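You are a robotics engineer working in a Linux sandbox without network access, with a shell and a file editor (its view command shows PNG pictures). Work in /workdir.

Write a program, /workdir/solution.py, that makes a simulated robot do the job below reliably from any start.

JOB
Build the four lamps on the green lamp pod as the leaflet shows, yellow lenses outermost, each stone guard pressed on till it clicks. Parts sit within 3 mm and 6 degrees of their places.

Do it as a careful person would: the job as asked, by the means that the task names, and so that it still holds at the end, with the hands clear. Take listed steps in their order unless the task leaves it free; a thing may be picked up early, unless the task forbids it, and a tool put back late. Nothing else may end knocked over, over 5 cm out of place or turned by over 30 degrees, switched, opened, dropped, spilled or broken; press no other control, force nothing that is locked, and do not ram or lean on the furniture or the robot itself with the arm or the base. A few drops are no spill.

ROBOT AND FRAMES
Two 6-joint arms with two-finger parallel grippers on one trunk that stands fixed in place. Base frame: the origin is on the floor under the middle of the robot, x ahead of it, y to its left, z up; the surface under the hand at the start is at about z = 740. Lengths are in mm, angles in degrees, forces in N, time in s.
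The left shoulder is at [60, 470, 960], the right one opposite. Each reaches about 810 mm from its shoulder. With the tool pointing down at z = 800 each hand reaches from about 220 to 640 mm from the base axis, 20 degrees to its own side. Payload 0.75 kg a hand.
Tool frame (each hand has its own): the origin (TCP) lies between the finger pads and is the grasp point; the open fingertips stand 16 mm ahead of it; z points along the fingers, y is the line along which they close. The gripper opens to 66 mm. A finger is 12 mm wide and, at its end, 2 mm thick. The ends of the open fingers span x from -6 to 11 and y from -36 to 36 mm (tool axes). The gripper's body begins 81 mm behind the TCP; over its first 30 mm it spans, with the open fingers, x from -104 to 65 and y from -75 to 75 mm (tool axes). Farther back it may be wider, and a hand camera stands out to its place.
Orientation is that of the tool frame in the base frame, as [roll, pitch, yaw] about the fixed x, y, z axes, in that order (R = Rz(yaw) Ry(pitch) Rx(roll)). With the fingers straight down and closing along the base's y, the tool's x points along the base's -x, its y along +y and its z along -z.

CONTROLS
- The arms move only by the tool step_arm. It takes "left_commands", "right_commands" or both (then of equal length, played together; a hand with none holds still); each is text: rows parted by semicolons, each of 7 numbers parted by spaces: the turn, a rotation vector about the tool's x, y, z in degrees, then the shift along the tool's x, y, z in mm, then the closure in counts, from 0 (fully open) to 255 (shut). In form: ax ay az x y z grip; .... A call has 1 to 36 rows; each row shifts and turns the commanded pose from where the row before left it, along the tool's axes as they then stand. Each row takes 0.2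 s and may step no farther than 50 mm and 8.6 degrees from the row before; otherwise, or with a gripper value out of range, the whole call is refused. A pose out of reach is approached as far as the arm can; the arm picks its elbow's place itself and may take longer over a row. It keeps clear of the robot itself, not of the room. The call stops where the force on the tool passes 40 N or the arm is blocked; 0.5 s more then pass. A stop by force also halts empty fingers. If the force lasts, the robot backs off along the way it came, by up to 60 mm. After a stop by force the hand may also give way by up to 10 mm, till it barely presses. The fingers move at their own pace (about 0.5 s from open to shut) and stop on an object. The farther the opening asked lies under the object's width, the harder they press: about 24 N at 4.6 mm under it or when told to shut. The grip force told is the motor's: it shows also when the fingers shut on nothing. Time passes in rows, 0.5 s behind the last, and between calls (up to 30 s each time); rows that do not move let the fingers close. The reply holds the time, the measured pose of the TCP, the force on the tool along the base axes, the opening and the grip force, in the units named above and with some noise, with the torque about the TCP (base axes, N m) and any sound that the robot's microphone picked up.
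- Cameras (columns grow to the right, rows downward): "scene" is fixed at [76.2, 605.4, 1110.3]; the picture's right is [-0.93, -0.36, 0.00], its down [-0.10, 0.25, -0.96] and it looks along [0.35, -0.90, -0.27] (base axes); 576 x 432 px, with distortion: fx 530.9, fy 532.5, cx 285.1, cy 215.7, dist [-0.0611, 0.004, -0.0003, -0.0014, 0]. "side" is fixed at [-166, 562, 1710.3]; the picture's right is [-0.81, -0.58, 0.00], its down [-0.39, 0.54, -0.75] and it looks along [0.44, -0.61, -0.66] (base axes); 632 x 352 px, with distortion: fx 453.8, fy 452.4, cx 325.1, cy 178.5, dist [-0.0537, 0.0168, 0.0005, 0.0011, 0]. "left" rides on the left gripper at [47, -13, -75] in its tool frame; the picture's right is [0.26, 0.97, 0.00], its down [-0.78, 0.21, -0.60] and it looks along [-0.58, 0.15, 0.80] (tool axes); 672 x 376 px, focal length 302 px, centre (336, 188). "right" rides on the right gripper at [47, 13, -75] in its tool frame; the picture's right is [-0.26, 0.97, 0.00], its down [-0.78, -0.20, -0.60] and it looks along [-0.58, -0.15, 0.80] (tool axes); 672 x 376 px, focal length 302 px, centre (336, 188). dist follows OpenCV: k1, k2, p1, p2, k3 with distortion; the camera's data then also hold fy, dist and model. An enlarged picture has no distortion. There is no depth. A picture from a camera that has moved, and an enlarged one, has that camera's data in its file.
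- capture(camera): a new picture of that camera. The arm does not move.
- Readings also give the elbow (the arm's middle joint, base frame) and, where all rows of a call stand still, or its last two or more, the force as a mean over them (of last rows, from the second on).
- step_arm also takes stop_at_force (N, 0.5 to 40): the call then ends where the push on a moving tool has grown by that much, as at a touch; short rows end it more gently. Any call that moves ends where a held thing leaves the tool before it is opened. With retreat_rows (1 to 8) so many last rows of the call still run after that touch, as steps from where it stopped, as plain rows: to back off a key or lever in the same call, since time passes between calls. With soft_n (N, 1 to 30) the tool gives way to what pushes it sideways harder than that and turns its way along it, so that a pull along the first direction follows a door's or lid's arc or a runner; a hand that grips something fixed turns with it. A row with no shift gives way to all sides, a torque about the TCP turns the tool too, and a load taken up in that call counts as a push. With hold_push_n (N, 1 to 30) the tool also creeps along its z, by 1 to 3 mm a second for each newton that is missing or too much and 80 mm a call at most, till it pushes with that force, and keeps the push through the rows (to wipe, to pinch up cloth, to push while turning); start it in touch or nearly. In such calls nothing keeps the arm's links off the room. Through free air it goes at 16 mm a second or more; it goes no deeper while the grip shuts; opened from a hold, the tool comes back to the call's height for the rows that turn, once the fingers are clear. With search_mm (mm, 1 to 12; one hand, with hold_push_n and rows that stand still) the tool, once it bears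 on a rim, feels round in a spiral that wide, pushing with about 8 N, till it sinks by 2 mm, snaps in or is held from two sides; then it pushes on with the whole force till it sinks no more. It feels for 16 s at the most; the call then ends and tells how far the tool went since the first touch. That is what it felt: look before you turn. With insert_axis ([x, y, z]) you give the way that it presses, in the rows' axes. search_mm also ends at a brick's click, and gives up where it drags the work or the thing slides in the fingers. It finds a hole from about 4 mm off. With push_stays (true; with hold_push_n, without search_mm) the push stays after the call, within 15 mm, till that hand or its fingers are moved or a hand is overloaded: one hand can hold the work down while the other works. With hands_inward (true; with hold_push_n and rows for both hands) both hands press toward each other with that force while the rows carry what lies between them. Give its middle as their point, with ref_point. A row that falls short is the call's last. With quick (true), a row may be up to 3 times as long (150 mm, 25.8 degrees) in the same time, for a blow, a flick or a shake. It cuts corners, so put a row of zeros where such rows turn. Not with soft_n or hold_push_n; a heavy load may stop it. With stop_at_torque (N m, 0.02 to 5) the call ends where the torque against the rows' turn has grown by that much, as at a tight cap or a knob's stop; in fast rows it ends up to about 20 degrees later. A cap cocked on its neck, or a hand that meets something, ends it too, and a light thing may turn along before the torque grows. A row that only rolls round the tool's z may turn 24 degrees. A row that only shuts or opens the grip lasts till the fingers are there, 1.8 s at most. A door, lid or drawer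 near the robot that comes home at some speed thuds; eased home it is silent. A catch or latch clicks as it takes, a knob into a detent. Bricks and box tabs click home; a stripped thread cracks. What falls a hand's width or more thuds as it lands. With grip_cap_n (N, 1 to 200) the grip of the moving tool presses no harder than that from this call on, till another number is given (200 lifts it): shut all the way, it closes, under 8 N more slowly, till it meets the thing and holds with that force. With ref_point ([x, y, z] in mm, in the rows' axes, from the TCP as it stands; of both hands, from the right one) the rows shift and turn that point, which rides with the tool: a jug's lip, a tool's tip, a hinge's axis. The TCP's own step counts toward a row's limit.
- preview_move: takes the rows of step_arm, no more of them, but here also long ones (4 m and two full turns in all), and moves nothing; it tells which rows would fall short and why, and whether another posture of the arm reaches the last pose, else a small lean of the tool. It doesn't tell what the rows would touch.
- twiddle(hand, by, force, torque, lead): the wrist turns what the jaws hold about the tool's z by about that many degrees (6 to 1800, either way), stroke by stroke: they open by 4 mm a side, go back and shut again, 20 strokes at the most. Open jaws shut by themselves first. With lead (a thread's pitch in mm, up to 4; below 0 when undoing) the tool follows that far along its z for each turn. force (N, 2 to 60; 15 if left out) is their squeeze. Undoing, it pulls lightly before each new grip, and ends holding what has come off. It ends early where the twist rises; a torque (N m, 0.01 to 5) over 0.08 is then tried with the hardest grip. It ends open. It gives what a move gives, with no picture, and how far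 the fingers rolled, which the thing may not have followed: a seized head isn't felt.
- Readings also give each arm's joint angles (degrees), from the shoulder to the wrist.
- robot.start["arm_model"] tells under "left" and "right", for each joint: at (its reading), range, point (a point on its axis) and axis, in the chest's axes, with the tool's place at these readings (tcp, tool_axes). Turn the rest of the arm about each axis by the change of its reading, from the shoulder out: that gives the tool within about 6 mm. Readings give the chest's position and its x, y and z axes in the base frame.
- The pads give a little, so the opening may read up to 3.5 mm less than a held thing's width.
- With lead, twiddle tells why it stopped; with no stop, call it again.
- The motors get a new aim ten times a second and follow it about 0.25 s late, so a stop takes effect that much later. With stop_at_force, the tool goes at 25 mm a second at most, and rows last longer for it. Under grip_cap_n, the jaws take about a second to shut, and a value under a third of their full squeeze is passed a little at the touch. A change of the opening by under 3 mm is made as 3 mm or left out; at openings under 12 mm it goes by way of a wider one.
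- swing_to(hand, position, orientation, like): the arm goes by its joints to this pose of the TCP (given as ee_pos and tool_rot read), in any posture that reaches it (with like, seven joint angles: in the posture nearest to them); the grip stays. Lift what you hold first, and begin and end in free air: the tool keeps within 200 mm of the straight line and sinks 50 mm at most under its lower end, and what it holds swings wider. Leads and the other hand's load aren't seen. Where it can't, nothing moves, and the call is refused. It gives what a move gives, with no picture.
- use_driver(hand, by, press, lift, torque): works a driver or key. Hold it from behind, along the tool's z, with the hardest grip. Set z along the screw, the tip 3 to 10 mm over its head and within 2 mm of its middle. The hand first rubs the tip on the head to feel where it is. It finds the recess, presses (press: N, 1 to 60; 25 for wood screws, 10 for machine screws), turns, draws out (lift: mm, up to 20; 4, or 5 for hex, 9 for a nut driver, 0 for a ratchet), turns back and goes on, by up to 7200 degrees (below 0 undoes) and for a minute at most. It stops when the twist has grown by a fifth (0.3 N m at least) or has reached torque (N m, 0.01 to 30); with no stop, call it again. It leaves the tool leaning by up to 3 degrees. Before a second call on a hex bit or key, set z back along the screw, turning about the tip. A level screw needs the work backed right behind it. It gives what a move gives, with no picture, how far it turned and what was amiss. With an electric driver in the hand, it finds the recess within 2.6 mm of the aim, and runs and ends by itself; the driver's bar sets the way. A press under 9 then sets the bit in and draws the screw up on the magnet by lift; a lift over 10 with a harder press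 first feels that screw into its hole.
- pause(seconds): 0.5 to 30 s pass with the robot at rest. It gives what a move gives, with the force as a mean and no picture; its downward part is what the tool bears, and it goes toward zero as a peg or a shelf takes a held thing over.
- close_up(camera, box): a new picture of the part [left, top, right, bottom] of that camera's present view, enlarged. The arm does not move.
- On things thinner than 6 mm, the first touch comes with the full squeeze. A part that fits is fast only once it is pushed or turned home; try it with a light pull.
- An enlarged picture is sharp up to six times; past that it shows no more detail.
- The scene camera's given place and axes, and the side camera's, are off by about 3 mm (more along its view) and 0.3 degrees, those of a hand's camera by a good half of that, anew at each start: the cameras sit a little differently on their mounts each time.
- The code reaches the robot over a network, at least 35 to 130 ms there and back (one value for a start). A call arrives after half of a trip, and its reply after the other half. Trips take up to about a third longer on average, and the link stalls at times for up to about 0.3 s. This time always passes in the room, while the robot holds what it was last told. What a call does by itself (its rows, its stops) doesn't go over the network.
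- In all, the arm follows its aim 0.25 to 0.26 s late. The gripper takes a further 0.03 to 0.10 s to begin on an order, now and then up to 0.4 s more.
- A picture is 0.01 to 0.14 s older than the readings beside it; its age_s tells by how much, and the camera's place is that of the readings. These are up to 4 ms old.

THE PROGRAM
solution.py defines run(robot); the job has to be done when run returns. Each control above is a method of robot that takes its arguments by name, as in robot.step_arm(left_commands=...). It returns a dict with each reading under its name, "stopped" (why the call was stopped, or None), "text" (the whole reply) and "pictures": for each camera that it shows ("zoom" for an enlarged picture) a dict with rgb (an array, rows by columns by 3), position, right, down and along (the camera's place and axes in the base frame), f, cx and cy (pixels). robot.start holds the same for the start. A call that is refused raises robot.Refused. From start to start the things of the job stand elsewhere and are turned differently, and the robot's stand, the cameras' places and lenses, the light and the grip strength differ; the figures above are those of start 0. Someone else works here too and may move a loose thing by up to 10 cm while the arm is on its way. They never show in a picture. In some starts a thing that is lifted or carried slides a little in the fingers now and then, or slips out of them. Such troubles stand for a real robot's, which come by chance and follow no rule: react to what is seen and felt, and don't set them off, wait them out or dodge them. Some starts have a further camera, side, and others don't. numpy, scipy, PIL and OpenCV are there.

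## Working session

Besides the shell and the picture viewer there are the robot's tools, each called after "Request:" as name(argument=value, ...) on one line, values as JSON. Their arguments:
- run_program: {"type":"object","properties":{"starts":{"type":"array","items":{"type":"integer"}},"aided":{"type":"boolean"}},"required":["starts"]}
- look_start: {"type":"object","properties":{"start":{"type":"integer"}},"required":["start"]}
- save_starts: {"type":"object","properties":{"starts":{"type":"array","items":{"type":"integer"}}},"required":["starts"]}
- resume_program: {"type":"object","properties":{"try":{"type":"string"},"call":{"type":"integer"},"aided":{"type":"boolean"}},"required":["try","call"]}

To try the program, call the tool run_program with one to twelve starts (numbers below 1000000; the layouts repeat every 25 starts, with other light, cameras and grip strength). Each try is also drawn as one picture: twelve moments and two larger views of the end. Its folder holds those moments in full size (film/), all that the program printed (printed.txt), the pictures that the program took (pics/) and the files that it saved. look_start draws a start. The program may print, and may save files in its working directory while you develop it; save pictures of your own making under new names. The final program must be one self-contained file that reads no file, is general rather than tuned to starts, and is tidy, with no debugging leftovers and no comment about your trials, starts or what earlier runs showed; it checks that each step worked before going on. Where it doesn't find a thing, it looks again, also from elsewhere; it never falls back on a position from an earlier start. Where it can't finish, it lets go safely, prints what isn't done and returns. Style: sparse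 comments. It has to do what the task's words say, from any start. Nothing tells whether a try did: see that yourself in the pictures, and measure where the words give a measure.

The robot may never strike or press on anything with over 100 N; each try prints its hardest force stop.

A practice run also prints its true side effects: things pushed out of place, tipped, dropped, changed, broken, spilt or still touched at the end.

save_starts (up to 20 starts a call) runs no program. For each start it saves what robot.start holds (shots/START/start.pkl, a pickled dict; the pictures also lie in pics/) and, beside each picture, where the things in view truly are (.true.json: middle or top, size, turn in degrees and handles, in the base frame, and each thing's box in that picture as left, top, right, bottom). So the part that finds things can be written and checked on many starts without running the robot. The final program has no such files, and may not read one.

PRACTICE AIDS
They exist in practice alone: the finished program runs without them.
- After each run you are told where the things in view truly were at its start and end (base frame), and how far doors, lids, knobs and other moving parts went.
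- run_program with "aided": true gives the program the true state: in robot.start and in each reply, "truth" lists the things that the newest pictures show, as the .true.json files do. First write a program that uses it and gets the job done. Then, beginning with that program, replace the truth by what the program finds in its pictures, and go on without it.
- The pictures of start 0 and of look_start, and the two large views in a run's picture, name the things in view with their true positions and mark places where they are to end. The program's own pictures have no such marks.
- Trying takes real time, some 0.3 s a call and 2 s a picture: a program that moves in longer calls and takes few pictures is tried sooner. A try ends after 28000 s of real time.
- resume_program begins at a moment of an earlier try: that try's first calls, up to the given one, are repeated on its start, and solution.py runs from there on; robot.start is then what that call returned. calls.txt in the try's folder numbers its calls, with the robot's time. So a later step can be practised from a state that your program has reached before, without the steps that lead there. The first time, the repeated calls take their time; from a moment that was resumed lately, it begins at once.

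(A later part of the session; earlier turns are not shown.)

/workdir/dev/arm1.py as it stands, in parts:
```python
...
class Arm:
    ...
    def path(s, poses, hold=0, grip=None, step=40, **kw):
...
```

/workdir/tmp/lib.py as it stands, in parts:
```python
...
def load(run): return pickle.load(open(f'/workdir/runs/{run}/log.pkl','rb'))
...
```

Request:
run_program(starts=[31300,52776,8402,90153,17004,66280,4308,73509,25810,48113,9937,60431])

```text
start 31300: the program ran to its end; ended at 958 s after 502 calls; force stops 0; side effects: none; picture: runs/049_start31300/film.png
truly, at the start (base frame, mm): reflector middle [334.0, -108.0, 746.0], turned -87.0 degrees; yellow lamp lens middle [446.0, -280.0, 746.0], turned 95.0 degrees; reflector middle [566.0, 116.0, 746.0], turned -74.0 degrees; white lamp lens middle [520.0, 15.0, 746.0], turned -176.0 degrees; reflector middle [414.0, -141.0, 746.0], turned -99.0 degrees; white lamp lens middle [410.0, -74.0, 746.0], turned 150.0 degrees; reflector middle [312.0, -298.0, 746.0], turned 133.0 degrees; yellow lamp lens middle [281.0, -38.0, 746.0], turned 173.0 degrees; stone guard middle [328.0, -222.0, 750.0], turned -170.0 degrees; stone guard middle [544.0, -373.0, 750.0], turned 180.0 degrees; stone guard middle [374.0, -447.0, 750.0], turned 115.0 degrees; stone guard middle [292.0, -161.0, 750.0], turned -180.0 degrees; red terminal middle [417.0, 145.0, 767.0], turned -90.0 degrees; black terminal middle [463.0, 145.0, 767.0], turned -90.0 degrees; terminal board middle [462.0, 145.0, 746.0], turned -90.0 degrees; cell link middle [509.0, 145.0, 766.0], turned -90.0 degrees
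truly, at the end (base frame, mm): reflector middle [523.0, -125.0, 766.0], turned -102.0 degrees; yellow lamp lens middle [523.0, -72.0, 772.0], turned 107.0 degrees; reflector middle [523.0, -233.0, 766.0], turned 170.0 degrees; white lamp lens middle [523.0, -180.0, 772.0], turned 169.0 degrees; reflector middle [523.0, -72.0, 766.0], turned -102.0 degrees; white lamp lens middle [523.0, -125.0, 772.0], turned 133.0 degrees; reflector middle [523.0, -179.0, 766.0], turned 130.0 degrees; yellow lamp lens middle [524.0, -233.0, 772.0], turned 135.0 degrees; stone guard middle [523.0, -179.0, 771.0], turned 150.0 degrees; stone guard middle [523.0, -71.0, 771.0], turned -151.0 degrees; stone guard middle [523.0, -125.0, 771.0], turned 149.0 degrees; stone guard middle [523.0, -233.0, 771.0], turned 151.0 degrees; green cell middle [405.0, 453.0, 759.0], turned -90.0 degrees; green cell middle [405.0, 407.0, 759.0], turned -90.0 degrees; cell strap middle [325.0, 340.0, 749.0], turned -90.0 degrees; cell link middle [407.0, 535.0, 766.0], turned -90.0 degrees
Upset: the reflector is not where it was
Upset: the white lens is not where it was
All four lamps are built, and each stone guard has clicked.

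start 52776: the program ran to its end; ended at 693 s after 382 calls; force stops 0; side effects: none; picture: runs/049_start52776/film.png
truly, at the start (base frame, mm): reflector middle [457.0, 48.0, 746.0], turned 140.0 degrees; yellow lamp lens middle [240.0, 20.0, 746.0], turned 155.0 degrees; reflector middle [413.0, -17.0, 746.0], turned 20.0 degrees; white lamp lens middle [354.0, -473.0, 746.0], turned 163.0 degrees; reflector middle [344.0, 1.0, 746.0], turned -83.0 degrees; white lamp lens middle [214.0, -244.0, 746.0], turned 48.0 degrees; reflector middle [260.0, 93.0, 746.0], turned -140.0 degrees; yellow lamp lens middle [256.0, -72.0, 746.0], turned -59.0 degrees; stone guard middle [487.0, -457.0, 750.0], turned -55.0 degrees; stone guard middle [380.0, -85.0, 750.0], turned 14.0 degrees; stone guard middle [279.0, -269.0, 750.0], turned -177.0 degrees; stone guard middle [316.0, -188.0, 750.0], turned 173.0 degrees; red terminal middle [367.0, 145.0, 767.0], turned -90.0 degrees; black terminal middle [413.0, 145.0, 767.0], turned -90.0 degrees; cell link middle [459.0, 145.0, 766.0], turned -90.0 degrees; terminal board middle [412.0, 145.0, 746.0], turned -90.0 degrees
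truly, at the end (base frame, mm): reflector middle [477.0, -232.0, 766.0], turned 107.0 degrees; yellow lamp lens middle [477.0, -232.0, 772.0], turned 146.0 degrees; reflector middle [475.0, -124.0, 766.0], turned 7.0 degrees; white lamp lens middle [474.0, -124.0, 772.0], turned -156.0 degrees; reflector middle [474.0, -70.0, 766.0], turned -92.0 degrees; white lamp lens middle [476.0, -178.0, 772.0], turned 53.0 degrees; reflector middle [475.0, -178.0, 766.0], turned 153.0 degrees; yellow lamp lens middle [474.0, -70.0, 772.0], turned -80.0 degrees; stone guard middle [474.0, -70.0, 771.0], turned -28.0 degrees; stone guard middle [475.0, -124.0, 771.0], turned -28.0 degrees; stone guard middle [477.0, -232.0, 771.0], turned 150.0 degrees; stone guard middle [476.0, -178.0, 771.0], turned 150.0 degrees; green cell middle [355.0, 453.0, 759.0], turned -90.0 degrees; green cell middle [355.0, 407.0, 759.0], turned -90.0 degrees; cell link middle [357.0, 535.0, 766.0], turned -90.0 degrees; green cell middle [355.0, 361.0, 759.0], turned -90.0 degrees
All four lamps are built, and each stone guard has clicked.

start 8402: the program ran to its end; ended at 761 s after 416 calls; force stops 0; side effects: none; picture: runs/049_start8402/film.png
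truly, at the start (base frame, mm): reflector middle [334.0, 81.0, 746.0], turned 88.0 degrees; yellow lamp lens middle [222.0, -32.0, 746.0], turned 25.0 degrees; reflector middle [390.0, -318.0, 746.0], turned 174.0 degrees; white lamp lens middle [475.0, 6.0, 746.0], turned -86.0 degrees; reflector middle [214.0, 69.0, 746.0], turned -83.0 degrees; white lamp lens middle [444.0, 70.0, 746.0], turned 138.0 degrees; reflector middle [330.0, -256.0, 746.0], turned 159.0 degrees; yellow lamp lens middle [373.0, 18.0, 746.0], turned -97.0 degrees; stone guard middle [442.0, -384.0, 750.0], turned -13.0 degrees; stone guard middle [295.0, -85.0, 750.0], turned 147.0 degrees; stone guard middle [346.0, -171.0, 750.0], turned -12.0 degrees; stone guard middle [356.0, -386.0, 750.0], turned -75.0 degrees; red terminal middle [367.0, 145.0, 767.0], turned -90.0 degrees; black terminal middle [413.0, 145.0, 767.0], turned -90.0 degrees; cell link middle [459.0, 145.0, 766.0], turned -90.0 degrees; terminal board middle [412.0, 145.0, 746.0], turned -90.0 degrees
truly, at the end (base frame, mm): reflector middle [477.0, -167.0, 766.0], turned 58.0 degrees; yellow lamp lens middle [478.0, -221.0, 772.0], turned 31.0 degrees; reflector middle [477.0, -59.0, 766.0], turned -165.0 degrees; white lamp lens middle [477.0, -113.0, 772.0], turned -97.0 degrees; reflector middle [478.0, -221.0, 766.0], turned -127.0 degrees; white lamp lens middle [477.0, -167.0, 772.0], turned 123.0 degrees; reflector middle [477.0, -113.0, 766.0], turned 163.0 degrees; yellow lamp lens middle [477.0, -59.0, 772.0], turned -109.0 degrees; stone guard middle [476.0, -59.0, 771.0], turned 30.0 degrees; stone guard middle [477.0, -167.0, 771.0], turned 149.0 degrees; stone guard middle [477.0, -113.0,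 771.0], turned -30.0 degrees; stone guard middle [478.0, -221.0, 771.0], turned -90.0 degrees; green cell middle [355.0, 453.0, 759.0], turned -90.0 degrees; green cell middle [355.0, 407.0, 759.0], turned -90.0 degrees; cell link middle [357.0, 535.0, 766.0], turned -90.0 degrees; green cell middle [355.0, 361.0, 759.0], turned -90.0 degrees
All four lamps are built, and each stone guard has clicked.

start 90153: the program ran to its end; ended at 811 s after 435 calls; force stops 0; side effects: none; picture: runs/049_start90153/film.png
truly, at the start (base frame, mm): reflector middle [314.0, 70.0, 746.0], turned -163.0 degrees; yellow lamp lens middle [587.0, -459.0, 746.0], turned -166.0 degrees; reflector middle [403.0, 137.0, 746.0], turned -162.0 degrees; white lamp lens middle [377.0, -159.0, 746.0], turned -11.0 degrees; reflector middle [462.0, 9.0, 746.0], turned -87.0 degrees; white lamp lens middle [472.0, 77.0, 746.0], turned -112.0 degrees; reflector middle [473.0, -106.0, 746.0], turned -87.0 degrees; yellow lamp lens middle [473.0, -170.0, 746.0], turned -152.0 degrees; stone guard middle [403.0, -60.0, 750.0], turned -123.0 degrees; stone guard middle [602.0, -371.0, 750.0], turned -74.0 degrees; stone guard middle [402.0, -257.0, 750.0], turned -23.0 degrees; stone guard middle [397.0, -425.0, 750.0], turned -169.0 degrees; red terminal middle [467.0, 145.0, 767.0], turned -90.0 degrees; black terminal middle [513.0, 145.0, 767.0], turned -90.0 degrees; terminal board middle [512.0, 145.0, 746.0], turned -90.0 degrees; green cell middle [455.0, 227.0, 759.0], turned -90.0 degrees
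truly, at the end (base frame, mm): reflector middle [575.0, -175.0, 766.0], turned 160.0 degrees; yellow lamp lens middle [575.0, -68.0, 772.0], turned -130.0 degrees; reflector middle [575.0, -229.0, 766.0], turned 141.0 degrees; white lamp lens middle [574.0, -121.0, 772.0], turned -27.0 degrees; reflector middle [575.0, -67.0, 766.0], turned -98.0 degrees; white lamp lens middle [574.0, -175.0, 772.0], turned -126.0 degrees; reflector middle [575.0, -121.0, 766.0], turned -95.0 degrees; yellow lamp lens middle [575.0, -229.0, 772.0], turned -163.0 degrees; stone guard middle [575.0, -67.0, 771.0], turned -149.0 degrees; stone guard middle [575.0, -229.0, 771.0], turned -31.0 degrees; stone guard middle [575.0, -121.0, 771.0], turned -30.0 degrees; stone guard middle [575.0, -175.0, 771.0], turned -150.0 degrees; cell strap middle [375.0, 340.0, 749.0], turned -90.0 degrees; green cell middle [455.0, 407.0, 759.0], turned -90.0 degrees; green cell middle [455.0, 361.0, 759.0], turned -90.0 degrees; cell board middle [455.0, 340.0, 746.0], turned -90.0 degrees
All four lamps are built, and each stone guard has clicked.

start 17004: the program ran to its end; ended at 703 s after 397 calls; force stops 0; side effects: none; picture: runs/049_start17004/film.png
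truly, at the start (base frame, mm): reflector middle [382.0, 39.0, 746.0], turned 91.0 degrees; yellow lamp lens middle [503.0, -363.0, 746.0], turned 85.0 degrees; reflector middle [336.0, -185.0, 746.0], turned 91.0 degrees; white lamp lens middle [254.0, -165.0, 746.0], turned -104.0 degrees; reflector middle [313.0, 82.0, 746.0], turned -53.0 degrees; white lamp lens middle [351.0, -41.0, 746.0], turned -151.0 degrees; reflector middle [357.0, -390.0, 746.0], turned -179.0 degrees; yellow lamp lens middle [436.0, -6.0, 746.0], turned 171.0 degrees; stone guard middle [406.0, -134.0, 750.0], turned -66.0 degrees; stone guard middle [374.0, -303.0, 750.0], turned -12.0 degrees; stone guard middle [436.0, -224.0, 750.0], turned 84.0 degrees; stone guard middle [300.0, -413.0, 750.0], turned -94.0 degrees; red terminal middle [417.0, 145.0, 767.0], turned -90.0 degrees; black terminal middle [463.0, 145.0, 767.0], turned -90.0 degrees; terminal board middle [462.0, 145.0, 746.0], turned -90.0 degrees; lamp pod middle [515.0, -160.0, 755.0], turned -90.0 degrees
truly, at the end (base frame, mm): reflector middle [523.0, -172.0, 766.0], turned 65.0 degrees; yellow lamp lens middle [521.0, -64.0, 772.0], turned 114.0 degrees; reflector middle [520.0, -64.0, 766.0], turned 89.0 degrees; white lamp lens middle [523.0, -172.0, 772.0], turned -130.0 degrees; reflector middle [524.0, -226.0, 766.0], turned -90.0 degrees; white lamp lens middle [522.0, -119.0, 772.0], turned -173.0 degrees; reflector middle [522.0, -118.0, 766.0], turned -156.0 degrees; yellow lamp lens middle [524.0, -226.0, 772.0], turned 149.0 degrees; stone guard middle [522.0, -118.0, 771.0], turned -90.0 degrees; stone guard middle [523.0, -172.0, 771.0], turned -29.0 degrees; stone guard middle [521.0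, -64.0, 771.0], turned 91.0 degrees; stone guard middle [524.0, -226.0, 771.0], turned -88.0 degrees; green cell middle [405.0, 453.0, 759.0], turned -90.0 degrees; green cell middle [405.0, 407.0, 759.0], turned -90.0 degrees; cell strap middle [325.0, 340.0, 749.0], turned -90.0 degrees; green cell middle [405.0, 361.0, 759.0], turned -90.0 degrees
All four lamps are built, and each stone guard has clicked.

start 66280: the program ran to its end; ended at 752 s after 424 calls; force stops 0; side effects: none; picture: runs/049_start66280/film.png
truly, at the start (base frame, mm): reflector middle [569.0, 45.0, 746.0], turned -158.0 degrees; yellow lamp lens middle [478.0, -106.0, 746.0], turned -113.0 degrees; reflector middle [495.0, -168.0, 746.0], turned -19.0 degrees; white lamp lens middle [468.0, -251.0, 746.0], turned -82.0 degrees; reflector middle [362.0, 46.0, 746.0], turned 114.0 degrees; white lamp lens middle [349.0, -210.0, 746.0], turned -113.0 degrees; reflector middle [307.0, -26.0, 746.0], turned 25.0 degrees; yellow lamp lens middle [451.0, -7.0, 746.0], turned -178.0 degrees; stone guard middle [507.0, -454.0, 750.0], turned -64.0 degrees; stone guard middle [458.0, -353.0, 750.0], turned -151.0 degrees; stone guard middle [351.0, -292.0, 750.0], turned 42.0 degrees; stone guard middle [597.0, -314.0, 750.0], turned -65.0 degrees; red terminal middle [467.0, 145.0, 767.0], turned -90.0 degrees; black terminal middle [513.0, 145.0, 767.0], turned -90.0 degrees; green cell middle [455.0, 227.0, 759.0], turned -90.0 degrees; terminal board middle [512.0, 145.0, 746.0], turned -90.0 degrees
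truly, at the end (base frame, mm): reflector middle [569.0, -227.0, 766.0], turned 129.0 degrees; yellow lamp lens middle [563.0, -66.0, 772.0], turned -106.0 degrees; reflector middle [565.0, -120.0, 766.0], turned -16.0 degrees; white lamp lens middle [565.0, -120.0, 772.0], turned -71.0 degrees; reflector middle [563.0, -65.0, 766.0], turned 94.0 degrees; white lamp lens middle [567.0, -173.0, 772.0], turned -126.0 degrees; reflector middle [567.0, -173.0, 766.0], turned -5.0 degrees; yellow lamp lens middle [569.0, -227.0, 772.0], turned 157.0 degrees; stone guard middle [567.0, -173.0, 771.0], turned -29.0 degrees; stone guard middle [569.0, -227.0, 771.0], turned -148.0 degrees; stone guard middle [565.0, -119.0, 771.0], turned 34.0 degrees; stone guard middle [563.0, -65.0, 771.0], turned -27.0 degrees; cell strap middle [375.0, 340.0, 749.0], turned -90.0 degrees; green cell middle [455.0, 407.0, 759.0], turned -90.0 degrees; green cell middle [455.0, 361.0, 759.0], turned -90.0 degrees; cell board middle [455.0, 340.0, 746.0], turned -90.0 degrees
All four lamps are built, and each stone guard has clicked.

start 4308: the program ran to its end; ended at 670 s after 391 calls; force stops 0; side effects: none; picture: runs/049_start4308/film.png
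truly, at the start (base frame, mm): reflector middle [311.0, -192.0, 746.0], turned -172.0 degrees; yellow lamp lens middle [359.0, 84.0, 746.0], turned -29.0 degrees; reflector middle [350.0, -26.0, 746.0], turned 48.0 degrees; white lamp lens middle [424.0, -87.0, 746.0], turned -152.0 degrees; reflector middle [339.0, -90.0, 746.0], turned 74.0 degrees; white lamp lens middle [487.0, -73.0, 746.0], turned -8.0 degrees; reflector middle [451.0, 5.0, 746.0], turned -130.0 degrees; yellow lamp lens middle [392.0, -178.0, 746.0], turned -52.0 degrees; stone guard middle [317.0, -314.0, 750.0], turned 144.0 degrees; stone guard middle [486.0, -188.0, 750.0], turned 96.0 degrees; stone guard middle [401.0, -463.0, 750.0], turned 158.0 degrees; stone guard middle [467.0, -305.0, 750.0], turned -174.0 degrees; red terminal middle [467.0, 145.0, 767.0], turned -90.0 degrees; black terminal middle [513.0, 145.0, 767.0], turned -90.0 degrees; terminal board middle [512.0, 145.0, 746.0], turned -90.0 degrees; green cell middle [455.0, 227.0, 759.0], turned -90.0 degrees
truly, at the end (base frame, mm): reflector middle [567.0, -124.0, 766.0], turned 177.0 degrees; yellow lamp lens middle [571.0, -232.0, 772.0], turned -61.0 degrees; reflector middle [571.0, -232.0, 766.0], turned 12.0 degrees; white lamp lens middle [568.0, -178.0, 772.0], turned -161.0 degrees; reflector middle [568.0, -178.0, 766.0], turned 52.0 degrees; white lamp lens middle [567.0, -124.0, 772.0], turned -15.0 degrees; reflector middle [565.0, -70.0, 766.0], turned -137.0 degrees; yellow lamp lens middle [565.0, -70.0, 772.0], turned -52.0 degrees; stone guard middle [571.0, -232.0, 771.0], turned 152.0 degrees; stone guard middle [569.0, -178.0, 771.0], turned 91.0 degrees; stone guard middle [567.0, -124.0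, 771.0], turned -149.0 degrees; stone guard middle [565.0, -70.0, 771.0], turned -149.0 degrees; cell strap middle [375.0, 340.0, 749.0], turned -90.0 degrees; green cell middle [455.0, 453.0, 759.0], turned -90.0 degrees; green cell middle [455.0, 407.0, 759.0], turned -90.0 degrees; green cell middle [455.0, 361.0, 759.0], turned -90.0 degrees
All four lamps are built, and each stone guard has clicked.

start 73509: the program ran to its end; ended at 813 s after 462 calls; force stops 0; side effects: none; picture: runs/049_start73509/film.png
truly, at the start (base frame, mm): reflector middle [384.0, 67.0, 746.0], turned -23.0 degrees; yellow lamp lens middle [285.0, -36.0, 746.0], turned -113.0 degrees; reflector middle [417.0, -66.0, 746.0], turned 174.0 degrees; white lamp lens middle [480.0, -6.0, 746.0], turned 110.0 degrees; reflector middle [501.0, 59.0, 746.0], turned 7.0 degrees; white lamp lens middle [272.0, -169.0, 746.0], turned -169.0 degrees; reflector middle [377.0, 5.0, 746.0], turned -77.0 degrees; yellow lamp lens middle [400.0, -225.0, 746.0], turned -87.0 degrees; stone guard middle [513.0, -336.0, 750.0], turned 133.0 degrees; stone guard middle [425.0, -288.0, 750.0], turned -169.0 degrees; stone guard middle [365.0, -453.0, 750.0], turned -1.0 degrees; stone guard middle [363.0, -384.0, 750.0], turned 122.0 degrees; lamp pod middle [515.0, -160.0, 755.0], turned -90.0 degrees; red terminal middle [417.0, 145.0, 767.0], turned -90.0 degrees; leaflet middle [733.0, -163.0, 873.0], turned -82.0 degrees; black terminal middle [463.0, 145.0, 767.0], turned -90.0 degrees
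truly, at the end (base frame, mm): reflector middle [519.0, -183.0, 766.0], turned -51.0 degrees; yellow lamp lens middle [520.0, -75.0, 772.0], turned -131.0 degrees; reflector middle [520.0, -75.0, 766.0], turned 166.0 degrees; white lamp lens middle [519.0, -183.0, 772.0], turned 93.0 degrees; reflector middle [518.0, -237.0, 766.0], turned -37.0 degrees; white lamp lens middle [520.0, -129.0, 772.0], turned 174.0 degrees; reflector middle [519.0, -129.0, 766.0], turned -99.0 degrees; yellow lamp lens middle [518.0, -237.0, 772.0], turned -95.0 degrees; stone guard middle [520.0, -75.0, 771.0], turned 149.0 degrees; stone guard middle [518.0, -237.0, 771.0], turned -151.0 degrees; stone guard middle [520.0, -129.0, 771.0], turned 29.0 degrees; stone guard middle [519.0, -183.0, 771.0], turned 148.0 degrees; cell strap middle [325.0, 340.0, 749.0], turned -90.0 degrees; cell board middle [405.0, 340.0, 746.0], turned -90.0 degrees; green cell middle [405.0, 315.0, 759.0], turned -90.0 degrees; green cell middle [405.0, 269.0, 759.0], turned -90.0 degrees
Upset: the pod has been moved
All four lamps are built, and each stone guard has clicked.

start 25810: the program ran to its end; ended at 673 s after 390 calls; force stops 0; side effects: none; picture: runs/049_start25810/film.png
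truly, at the start (base frame, mm): reflector middle [254.0, -85.0, 746.0], turned -88.0 degrees; yellow lamp lens middle [423.0, -262.0, 746.0], turned -149.0 degrees; reflector middle [327.0, -48.0, 746.0], turned 7.0 degrees; white lamp lens middle [509.0, -376.0, 746.0], turned -9.0 degrees; reflector middle [277.0, 52.0, 746.0], turned 124.0 degrees; white lamp lens middle [434.0, -130.0, 746.0], turned -25.0 degrees; reflector middle [384.0, 41.0, 746.0], turned 164.0 degrees; yellow lamp lens middle [363.0, -148.0, 746.0], turned -104.0 degrees; stone guard middle [449.0, 0.0, 750.0], turned -179.0 degrees; stone guard middle [298.0, -166.0, 750.0], turned 73.0 degrees; stone guard middle [468.0, -486.0, 750.0], turned 33.0 degrees; stone guard middle [401.0, -338.0, 750.0], turned 101.0 degrees; red terminal middle [417.0, 145.0, 767.0], turned -90.0 degrees; black terminal middle [463.0, 145.0, 767.0], turned -90.0 degrees; lamp pod middle [515.0, -160.0, 755.0], turned -90.0 degrees; terminal board middle [462.0, 145.0, 746.0], turned -90.0 degrees
truly, at the end (base frame, mm): reflector middle [529.0, -227.0, 766.0], turned -124.0 degrees; yellow lamp lens middle [522.0, -65.0, 772.0], turned -139.0 degrees; reflector middle [524.0, -119.0, 766.0], turned -12.0 degrees; white lamp lens middle [524.0, -119.0, 772.0], turned 20.0 degrees; reflector middle [527.0, -173.0, 766.0], turned 91.0 degrees; white lamp lens middle [527.0, -173.0, 772.0], turned -35.0 degrees; reflector middle [522.0, -65.0, 766.0], turned 150.0 degrees; yellow lamp lens middle [529.0, -227.0, 772.0], turned -120.0 degrees; stone guard middle [529.0, -227.0, 771.0], turned 152.0 degrees; stone guard middle [527.0, -173.0, 771.0], turned 33.0 degrees; stone guard middle [522.0, -65.0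, 771.0], turned 90.0 degrees; stone guard middle [525.0, -119.0, 771.0], turned 90.0 degrees; green cell middle [405.0, 453.0, 759.0], turned -90.0 degrees; green cell middle [405.0, 407.0, 759.0], turned -90.0 degrees; cell strap middle [325.0, 340.0, 749.0], turned -90.0 degrees; cell link middle [407.0, 535.0, 766.0], turned -90.0 degrees
All four lamps are built, and each stone guard has clicked.

start 48113: the program ran to its end; ended at 783 s after 417 calls; force stops 0; side effects: none; picture: runs/049_start48113/film.png
truly, at the start (base frame, mm): reflector middle [376.0, 21.0, 746.0], turned 98.0 degrees; yellow lamp lens middle [471.0, -245.0, 746.0], turned -149.0 degrees; reflector middle [395.0, -127.0, 746.0], turned -68.0 degrees; white lamp lens middle [311.0, -159.0, 746.0], turned 69.0 degrees; reflector middle [474.0, 21.0, 746.0], turned -146.0 degrees; white lamp lens middle [465.0, -160.0, 746.0], turned 125.0 degrees; reflector middle [402.0, 115.0, 746.0], turned -40.0 degrees; yellow lamp lens middle [545.0, -4.0, 746.0], turned -35.0 degrees; stone guard middle [412.0, -338.0, 750.0], turned -66.0 degrees; stone guard middle [370.0, -472.0, 750.0], turned 40.0 degrees; stone guard middle [464.0, -69.0, 750.0], turned -175.0 degrees; stone guard middle [555.0, -471.0, 750.0], turned 82.0 degrees; red terminal middle [467.0, 145.0, 767.0], turned -90.0 degrees; black terminal middle [513.0, 145.0, 767.0], turned -90.0 degrees; green cell middle [455.0, 227.0, 759.0], turned -90.0 degrees; terminal board middle [512.0, 145.0, 746.0], turned -90.0 degrees
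truly, at the end (base frame, mm): reflector middle [571.0, -65.0, 766.0], turned 78.0 degrees; yellow lamp lens middle [571.0, -64.0, 772.0], turned -134.0 degrees; reflector middle [572.0, -119.0, 766.0], turned -69.0 degrees; white lamp lens middle [572.0, -172.0, 772.0], turned 49.0 degrees; reflector middle [572.0, -173.0, 766.0], turned -167.0 degrees; white lamp lens middle [572.0, -119.0, 772.0], turned 144.0 degrees; reflector middle [572.0, -227.0, 766.0], turned -80.0 degrees; yellow lamp lens middle [572.0, -227.0, 772.0], turned -76.0 degrees; stone guard middle [571.0, -119.0, 771.0], turned 30.0 degrees; stone guard middle [572.0, -173.0, 771.0], turned 90.0 degrees; stone guard middle [571.0, -65.0, 771.0], turned -152.0 degrees; stone guard middle [572.0, -227.0, 771.0], turned 90.0 degrees; cell strap middle [375.0, 340.0, 749.0], turned -90.0 degrees; green cell middle [455.0, 407.0, 759.0], turned -90.0 degrees; green cell middle [455.0, 361.0, 759.0], turned -90.0 degrees; cell board middle [455.0, 340.0, 746.0], turned -90.0 degrees
All four lamps are built, and each stone guard has clicked.

start 9937: the program ran to its end; ended at 876 s after 456 calls; force stops 0; side effects: none; picture: runs/049_start9937/film.png
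truly, at the start (base frame, mm): reflector middle [434.0, 77.0, 746.0], turned -42.0 degrees; yellow lamp lens middle [650.0, -336.0, 746.0], turned -93.0 degrees; reflector middle [468.0, -116.0, 746.0], turned 29.0 degrees; white lamp lens middle [577.0, -239.0, 746.0], turned -38.0 degrees; reflector middle [473.0, -249.0, 746.0], turned 37.0 degrees; white lamp lens middle [467.0, -59.0, 746.0], turned -4.0 degrees; reflector middle [520.0, -178.0, 746.0], turned 51.0 degrees; yellow lamp lens middle [604.0, 41.0, 746.0], turned 4.0 degrees; stone guard middle [583.0, -87.0, 750.0], turned 153.0 degrees; stone guard middle [397.0, -221.0, 750.0], turned -100.0 degrees; stone guard middle [469.0, -365.0, 750.0], turned -58.0 degrees; stone guard middle [561.0, -351.0, 750.0], turned 143.0 degrees; red terminal middle [567.0, 145.0, 767.0], turned -90.0 degrees; green cell middle [555.0, 227.0, 759.0], turned -90.0 degrees; lamp pod middle [665.0, -160.0, 755.0], turned -90.0 degrees; black terminal middle [613.0, 145.0, 767.0], turned -90.0 degrees
truly, at the end (base frame, mm): reflector middle [659.0, -74.0, 766.0], turned -88.0 degrees; yellow lamp lens middle [659.0, -74.0, 772.0], turned -61.0 degrees; reflector middle [661.0, -182.0, 766.0], turned 13.0 degrees; white lamp lens middle [661.0, -182.0, 772.0], turned -32.0 degrees; reflector middle [662.0, -236.0, 766.0], turned 33.0 degrees; white lamp lens middle [659.0, -128.0, 772.0], turned -23.0 degrees; reflector middle [660.0, -128.0, 766.0], turned 2.0 degrees; yellow lamp lens middle [662.0, -236.0, 772.0], turned -39.0 degrees; stone guard middle [659.0, -74.0, 771.0], turned 96.0 degrees; stone guard middle [662.0, -236.0, 771.0], turned -90.0 degrees; stone guard middle [661.0, -182.0, 771.0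], turned -30.0 degrees; stone guard middle [660.0, -128.0, 771.0], turned 150.0 degrees; cell strap middle [475.0, 340.0, 749.0], turned -90.0 degrees; green cell middle [555.0, 453.0, 759.0], turned -90.0 degrees; green cell middle [555.0, 407.0, 759.0], turned -90.0 degrees; green cell middle [555.0, 361.0, 759.0], turned -90.0 degrees
Upset: the stone guard is not where it was
All four lamps are built, and each stone guard has clicked.

start 60431: the program ran to its end; ended at 816 s after 435 calls; force stops 0; side effects: none; picture: runs/049_start60431/film.png
truly, at the start (base frame, mm): reflector middle [491.0, 31.0, 746.0], turned 36.0 degrees; yellow lamp lens middle [564.0, -13.0, 746.0], turned 163.0 degrees; reflector middle [460.0, -135.0, 746.0], turned -94.0 degrees; white lamp lens middle [423.0, 53.0, 746.0], turned 94.0 degrees; reflector middle [323.0, -239.0, 746.0], turned -87.0 degrees; white lamp lens middle [376.0, -156.0, 746.0], turned 26.0 degrees; reflector middle [351.0, -3.0, 746.0], turned -17.0 degrees; yellow lamp lens middle [441.0, -67.0, 746.0], turned -31.0 degrees; stone guard middle [421.0, -424.0, 750.0], turned 137.0 degrees; stone guard middle [308.0, -123.0, 750.0], turned 38.0 degrees; stone guard middle [431.0, -285.0, 750.0], turned -97.0 degrees; stone guard middle [554.0, -343.0, 750.0], turned -134.0 degrees; red terminal middle [467.0, 145.0, 767.0], turned -90.0 degrees; green cell middle [455.0, 227.0, 759.0], turned -90.0 degrees; black terminal middle [513.0, 145.0, 767.0], turned -90.0 degrees; green cell middle [455.0, 269.0, 759.0], turned -90.0 degrees
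truly, at the end (base frame, mm): reflector middle [575.0, -233.0, 766.0], turned 10.0 degrees; yellow lamp lens middle [575.0, -233.0, 772.0], turned 122.0 degrees; reflector middle [572.0, -124.0, 766.0], turned -102.0 degrees; white lamp lens middle [574.0, -178.0, 772.0], turned 66.0 degrees; reflector middle [574.0, -178.0, 766.0], turned -100.0 degrees; white lamp lens middle [572.0, -124.0, 772.0], turned 17.0 degrees; reflector middle [570.0, -70.0, 766.0], turned -36.0 degrees; yellow lamp lens middle [570.0, -70.0, 772.0], turned -41.0 degrees; stone guard middle [572.0, -125.0, 771.0], turned 151.0 degrees; stone guard middle [575.0, -233.0, 771.0], turned 30.0 degrees; stone guard middle [574.0, -179.0, 771.0], turned -89.0 degrees; stone guard middle [570.0, -71.0, 771.0], turned -89.0 degrees; cell strap middle [375.0, 340.0, 749.0], turned -90.0 degrees; green cell middle [455.0, 407.0, 759.0], turned -90.0 degrees; green cell middle [455.0, 361.0, 759.0], turned -90.0 degrees; cell board middle [455.0, 340.0, 746.0], turned -90.0 degrees
All four lamps are built, and each stone guard has clicked.
```

```bash
cd /workdir && cat runs/049_start73509/printed.txt; ls runs/049_start73509 runs/049_start73509/pics | head -30; ls runs/049_start73509/pics | wc -l; python - <<'E'
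L=[l.split() for l in open('/workdir/runs/049_start73509/calls.txt')]
print(' '.join('%s%s'%(l[0],l[3][0]+l[3][1]) for l in L if len(l)>3 and l[3]!='step_arm'))
E
cmp solution.py runs/049_start73509/solution.py && echo same
```

```text
Upset: the pod has been moved
All four lamps are built, and each stone guard has clicked.
runs/049_start73509:
calls.txt
film
film.png
pics
printed.txt
solution.py

runs/049_start73509/pics:
000_left.json
000_left.png
000_right.json
000_right.png
000_scene.json
000_scene.png
000_side.json
000_side.png
006_right.json
006_right.png
007_right.json
007_right.png
008_zoom.json
008_zoom.png
011_zoom.json
011_zoom.png
013_zoom.json
013_zoom.png
016_zoom.json
016_zoom.png
018_zoom.json
222
1sw 3sw 5ca 6ca 7cl 9cl 11cl 13cl 15cl 17cl 19cl 21ca 23ca 25ca 27ca 29ca 31cl 33cl 42cl 53cl 55cl 57cl 65cl 76cl 78cl 80cl 88cl 98cl 100cl 103ca 104ca 106ca 107ca 109ca 110ca 111cl 113cl 115cl 117cl 119cl 121cl 123cl 138cl 140cl 148cl 159cl 161cl 163cl 165cl 173cl 183cl 185cl 187cl 196cl 206cl 208cl 210cl 212cl 214cl 216cl 218cl 220cl 222cl 230cl 241cl 243cl 245cl 253cl 263cl 265cl 267cl 275cl 285cl 287cl 289cl 291cl 299cl 311cl 313cl 315cl 320cl 327cl 329cl 331cl 340cl 354cl 356cl 358cl 363cl 369cl 371cl 373cl 382cl 395cl 397cl 399cl 404cl 410cl 412cl 414cl 422cl 434cl 436cl 438cl 443cl 447cl 453cl 459cl 461cl
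same
```

View /workdir/runs/049_start73509/film.png

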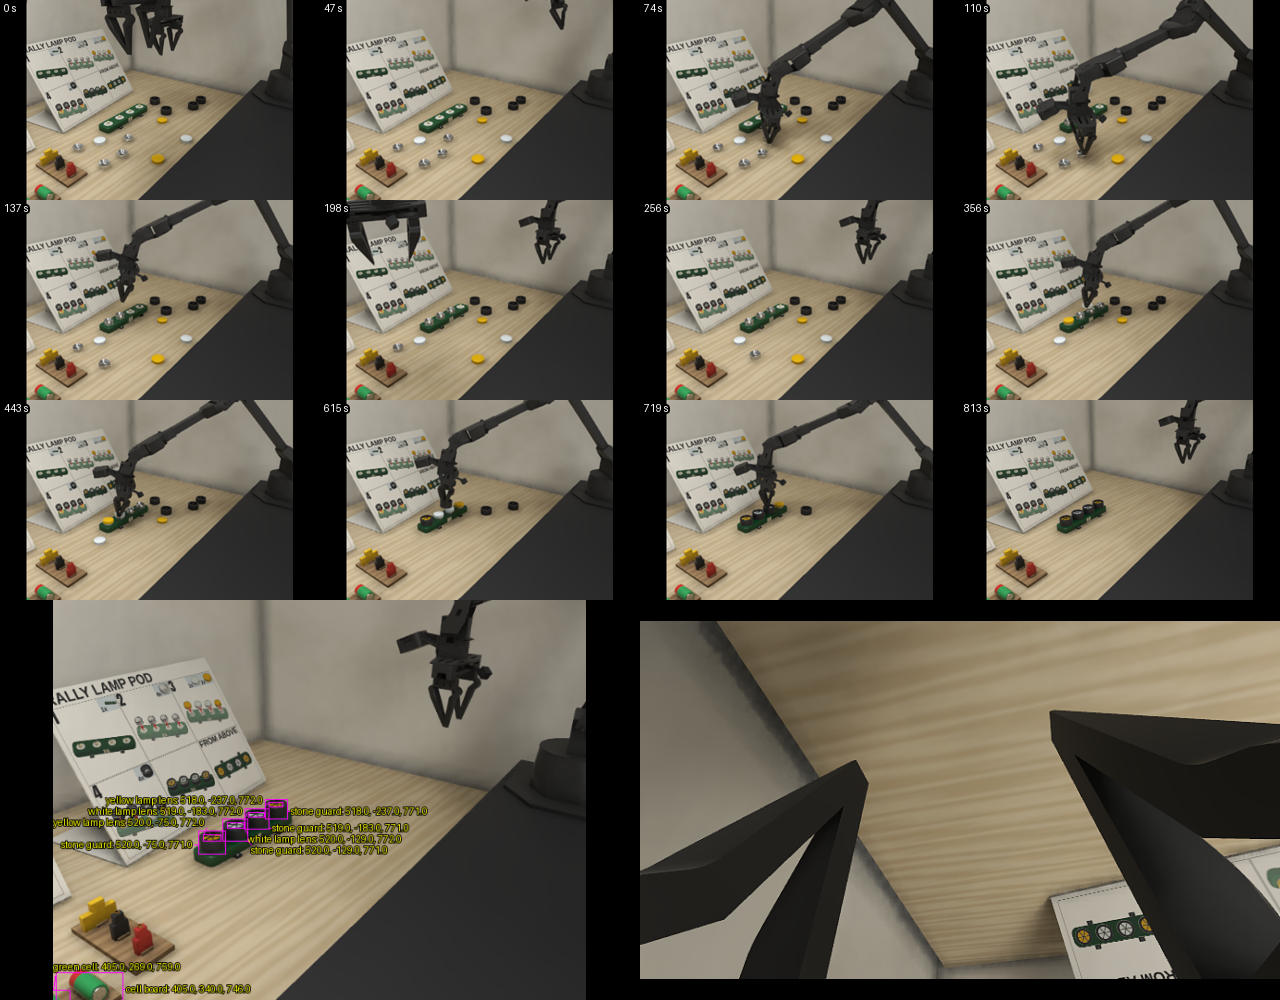

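```bash
cd /workdir && ls runs/049_start73509/pics/*.png | grep -E "/(16[0-9]|17[0-9]|18[0-9]|19[0-9]|20[0-9]|21[0-9]|22[0-9]|23[0-9])_" | xargs -n1 basename | tr '\n' ' '; python - <<'E'
import cv2,glob,numpy as np,os
fs=[f for f in sorted(glob.glob('/workdir/runs/049_start73509/pics/*zoom.png')) if 184<=int(os.path.basename(f)[:3])<=232]
fs=fs[:5]+fs[-4:]
ims=[]
for f in fs:
    im=cv2.resize(cv2.imread(f),(480,269)); cv2.putText(im,os.path.basename(f)[:3],(5,20),0,.7,(0,0,255),2); ims.append(im)
cv2.imwrite('/workdir/tmp/a.png',np.vstack([np.hstack(ims[i:i+3]) for i in (0,3,6)]))
E
```

```text
168_zoom.png 170_zoom.png 179_zoom.png 191_zoom.png 193_zoom.png 196_zoom.png 198_zoom.png 207_zoom.png 217_zoom.png 220_zoom.png 222_zoom.png 232_zoom.png 
```

View /workdir/tmp/a.png

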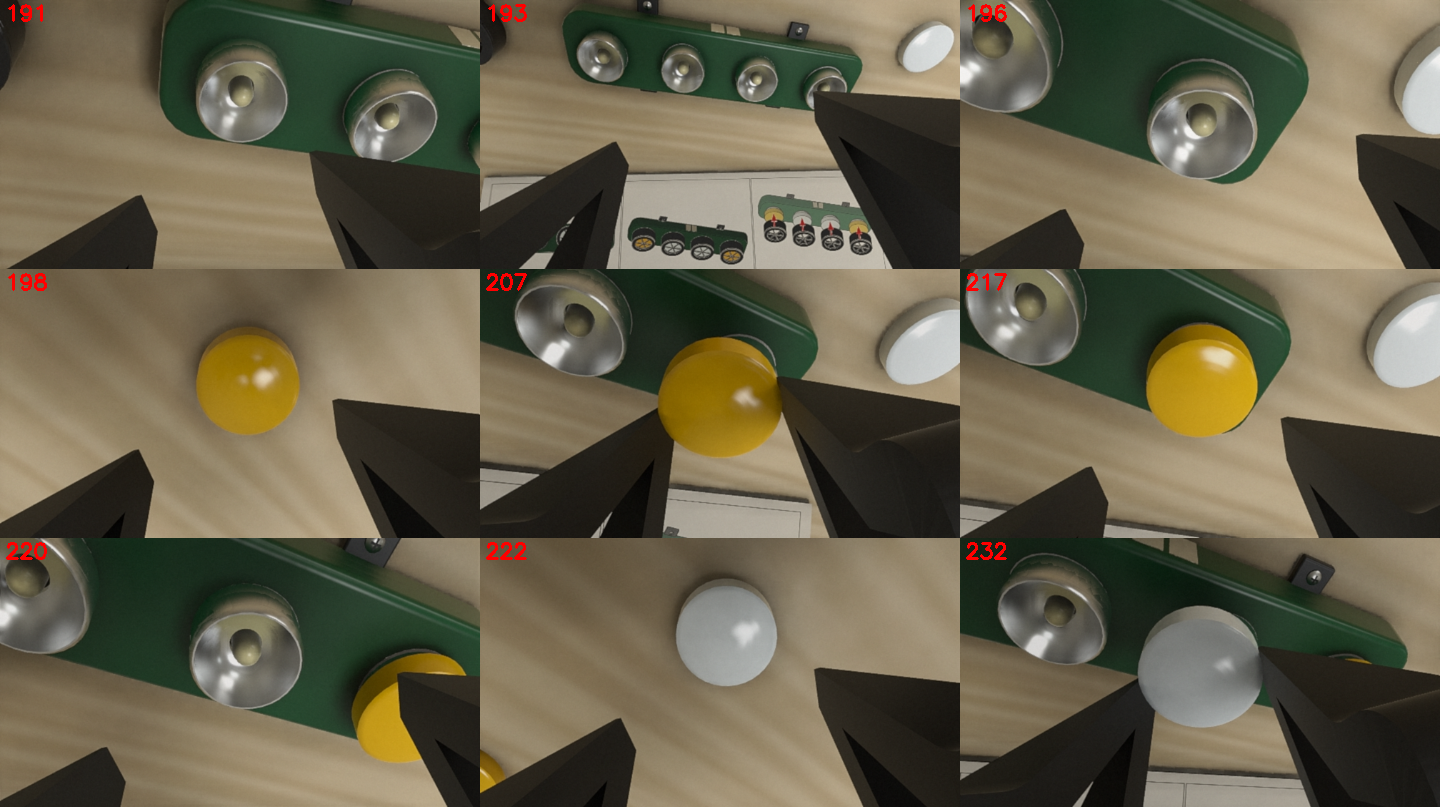

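```bash
cd /workdir && python - <<'E'
import cv2,glob,numpy as np,os,json
fs=[f for f in sorted(glob.glob('/workdir/runs/049_start73509/pics/*zoom.png')) if 220<=int(os.path.basename(f)[:3])][:12]
ims=[]
for f in fs:
    j=json.load(open(f[:-3]+'json')); print(os.path.basename(f)[:3], np.round(j['position'],1), np.round(j['along'],3), j['f'], j['cx'], j['cy'])
    im=cv2.resize(cv2.imread(f),(400,224)); cv2.putText(im,os.path.basename(f)[:3],(5,20),0,.7,(0,0,255),2); ims.append(im)
cv2.imwrite('/workdir/tmp/a.png',np.vstack([np.hstack(ims[i:i+4]) for i in (0,4,8)]))
E
sed -n 184,232p runs/049_start73509/calls.txt | tr '\n' ';'
```

```text
220 [ 456.5 -171.1  875.5] [ 0.701  0.329 -0.633] 603.1 368.0 376.0
222 [ 236.4 -211.5  888.4] [ 0.486  0.416 -0.768] 541.8 350.4 337.8
232 [ 448.8 -180.6  863.4] [ 0.704  0.331 -0.629] 451.7 354.0 272.6
243 [ 419.6 -195.6  971.2] [ 0.682  0.145 -0.717] 406.1 334.0 253.2
245 [ 151.4 -164.2  992.4] [ 0.809 -0.101 -0.58 ] 301.5 336.0 188.0
247 [ 267.9 -323.1  993.8] [ 0.286  0.789 -0.544] 301.5 336.0 188.0
249 [ 285.8 -175.3 1043.6] [ 0.353  0.238 -0.905] 301.5 336.0 188.0
252 [ 218.5 -167.9  892.5] [ 0.813 -0.108 -0.573] 596.0 343.9 371.6
254 [ 287.  -260.9  890.6] [ 0.29   0.78  -0.555] 590.5 335.0 368.2
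256 [ 296.2 -173.6  923.6] [ 0.361  0.232 -0.903] 590.5 335.0 368.2
258 [ 452.6 -171.5  875.6] [ 0.7    0.326 -0.635] 603.1 368.0 376.0
261 [ 271.6 -200.   886.3] [ 0.506  0.378 -0.775] 541.8 348.6 337.8
184 337.3 s step_arm;185 337.4 s close_up;186 341.0 s step_arm;187 341.1 s close_up;188 343.7 s step_arm;189 346.5 s step_arm;190 347.6 s step_arm;191 348.8 s step_arm;192 350.6 s step_arm;193 352.5 s step_arm;194 356.3 s step_arm;195 358.9 s step_arm;196 358.9 s close_up;197 360.2 s step_arm;198 362.1 s step_arm;199 365.4 s step_arm;200 368.0 s step_arm;201 369.7 s step_arm;202 370.9 s step_arm;203 373.5 s step_arm;204 375.4 s step_arm;205 378.6 s step_arm;206 378.6 s close_up;207 383.1 s step_arm;208 383.1 s close_up;209 389.3 s step_arm;210 389.4 s close_up;211 393.0 s step_arm;212 393.0 s close_up;213 397.5 s step_arm;214 397.5 s close_up;215 403.9 s step_arm;216 404.0 s close_up;217 407.6 s step_arm;218 407.6 s close_up;219 417.5 s step_arm;220 417.6 s close_up;221 420.8 s step_arm;222 420.9 s close_up;223 423.5 s step_arm;224 424.7 s step_arm;225 425.8 s step_arm;226 427.6 s step_arm;227 429.6 s step_arm;228 432.9 s step_arm;229 435.5 s step_arm;230 435.5 s close_up;231 437.0 s step_arm;232 438.2 s step_arm;
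```

View /workdir/tmp/a.png

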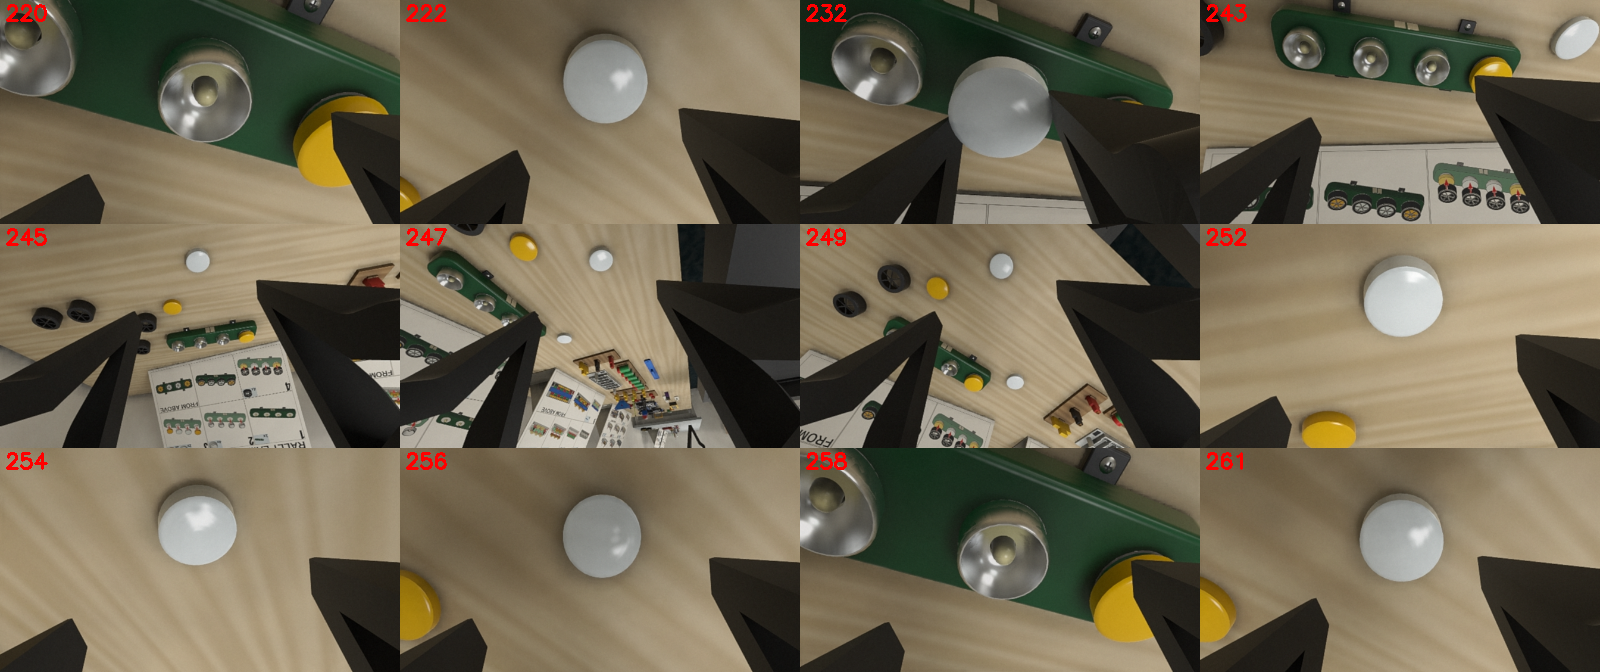

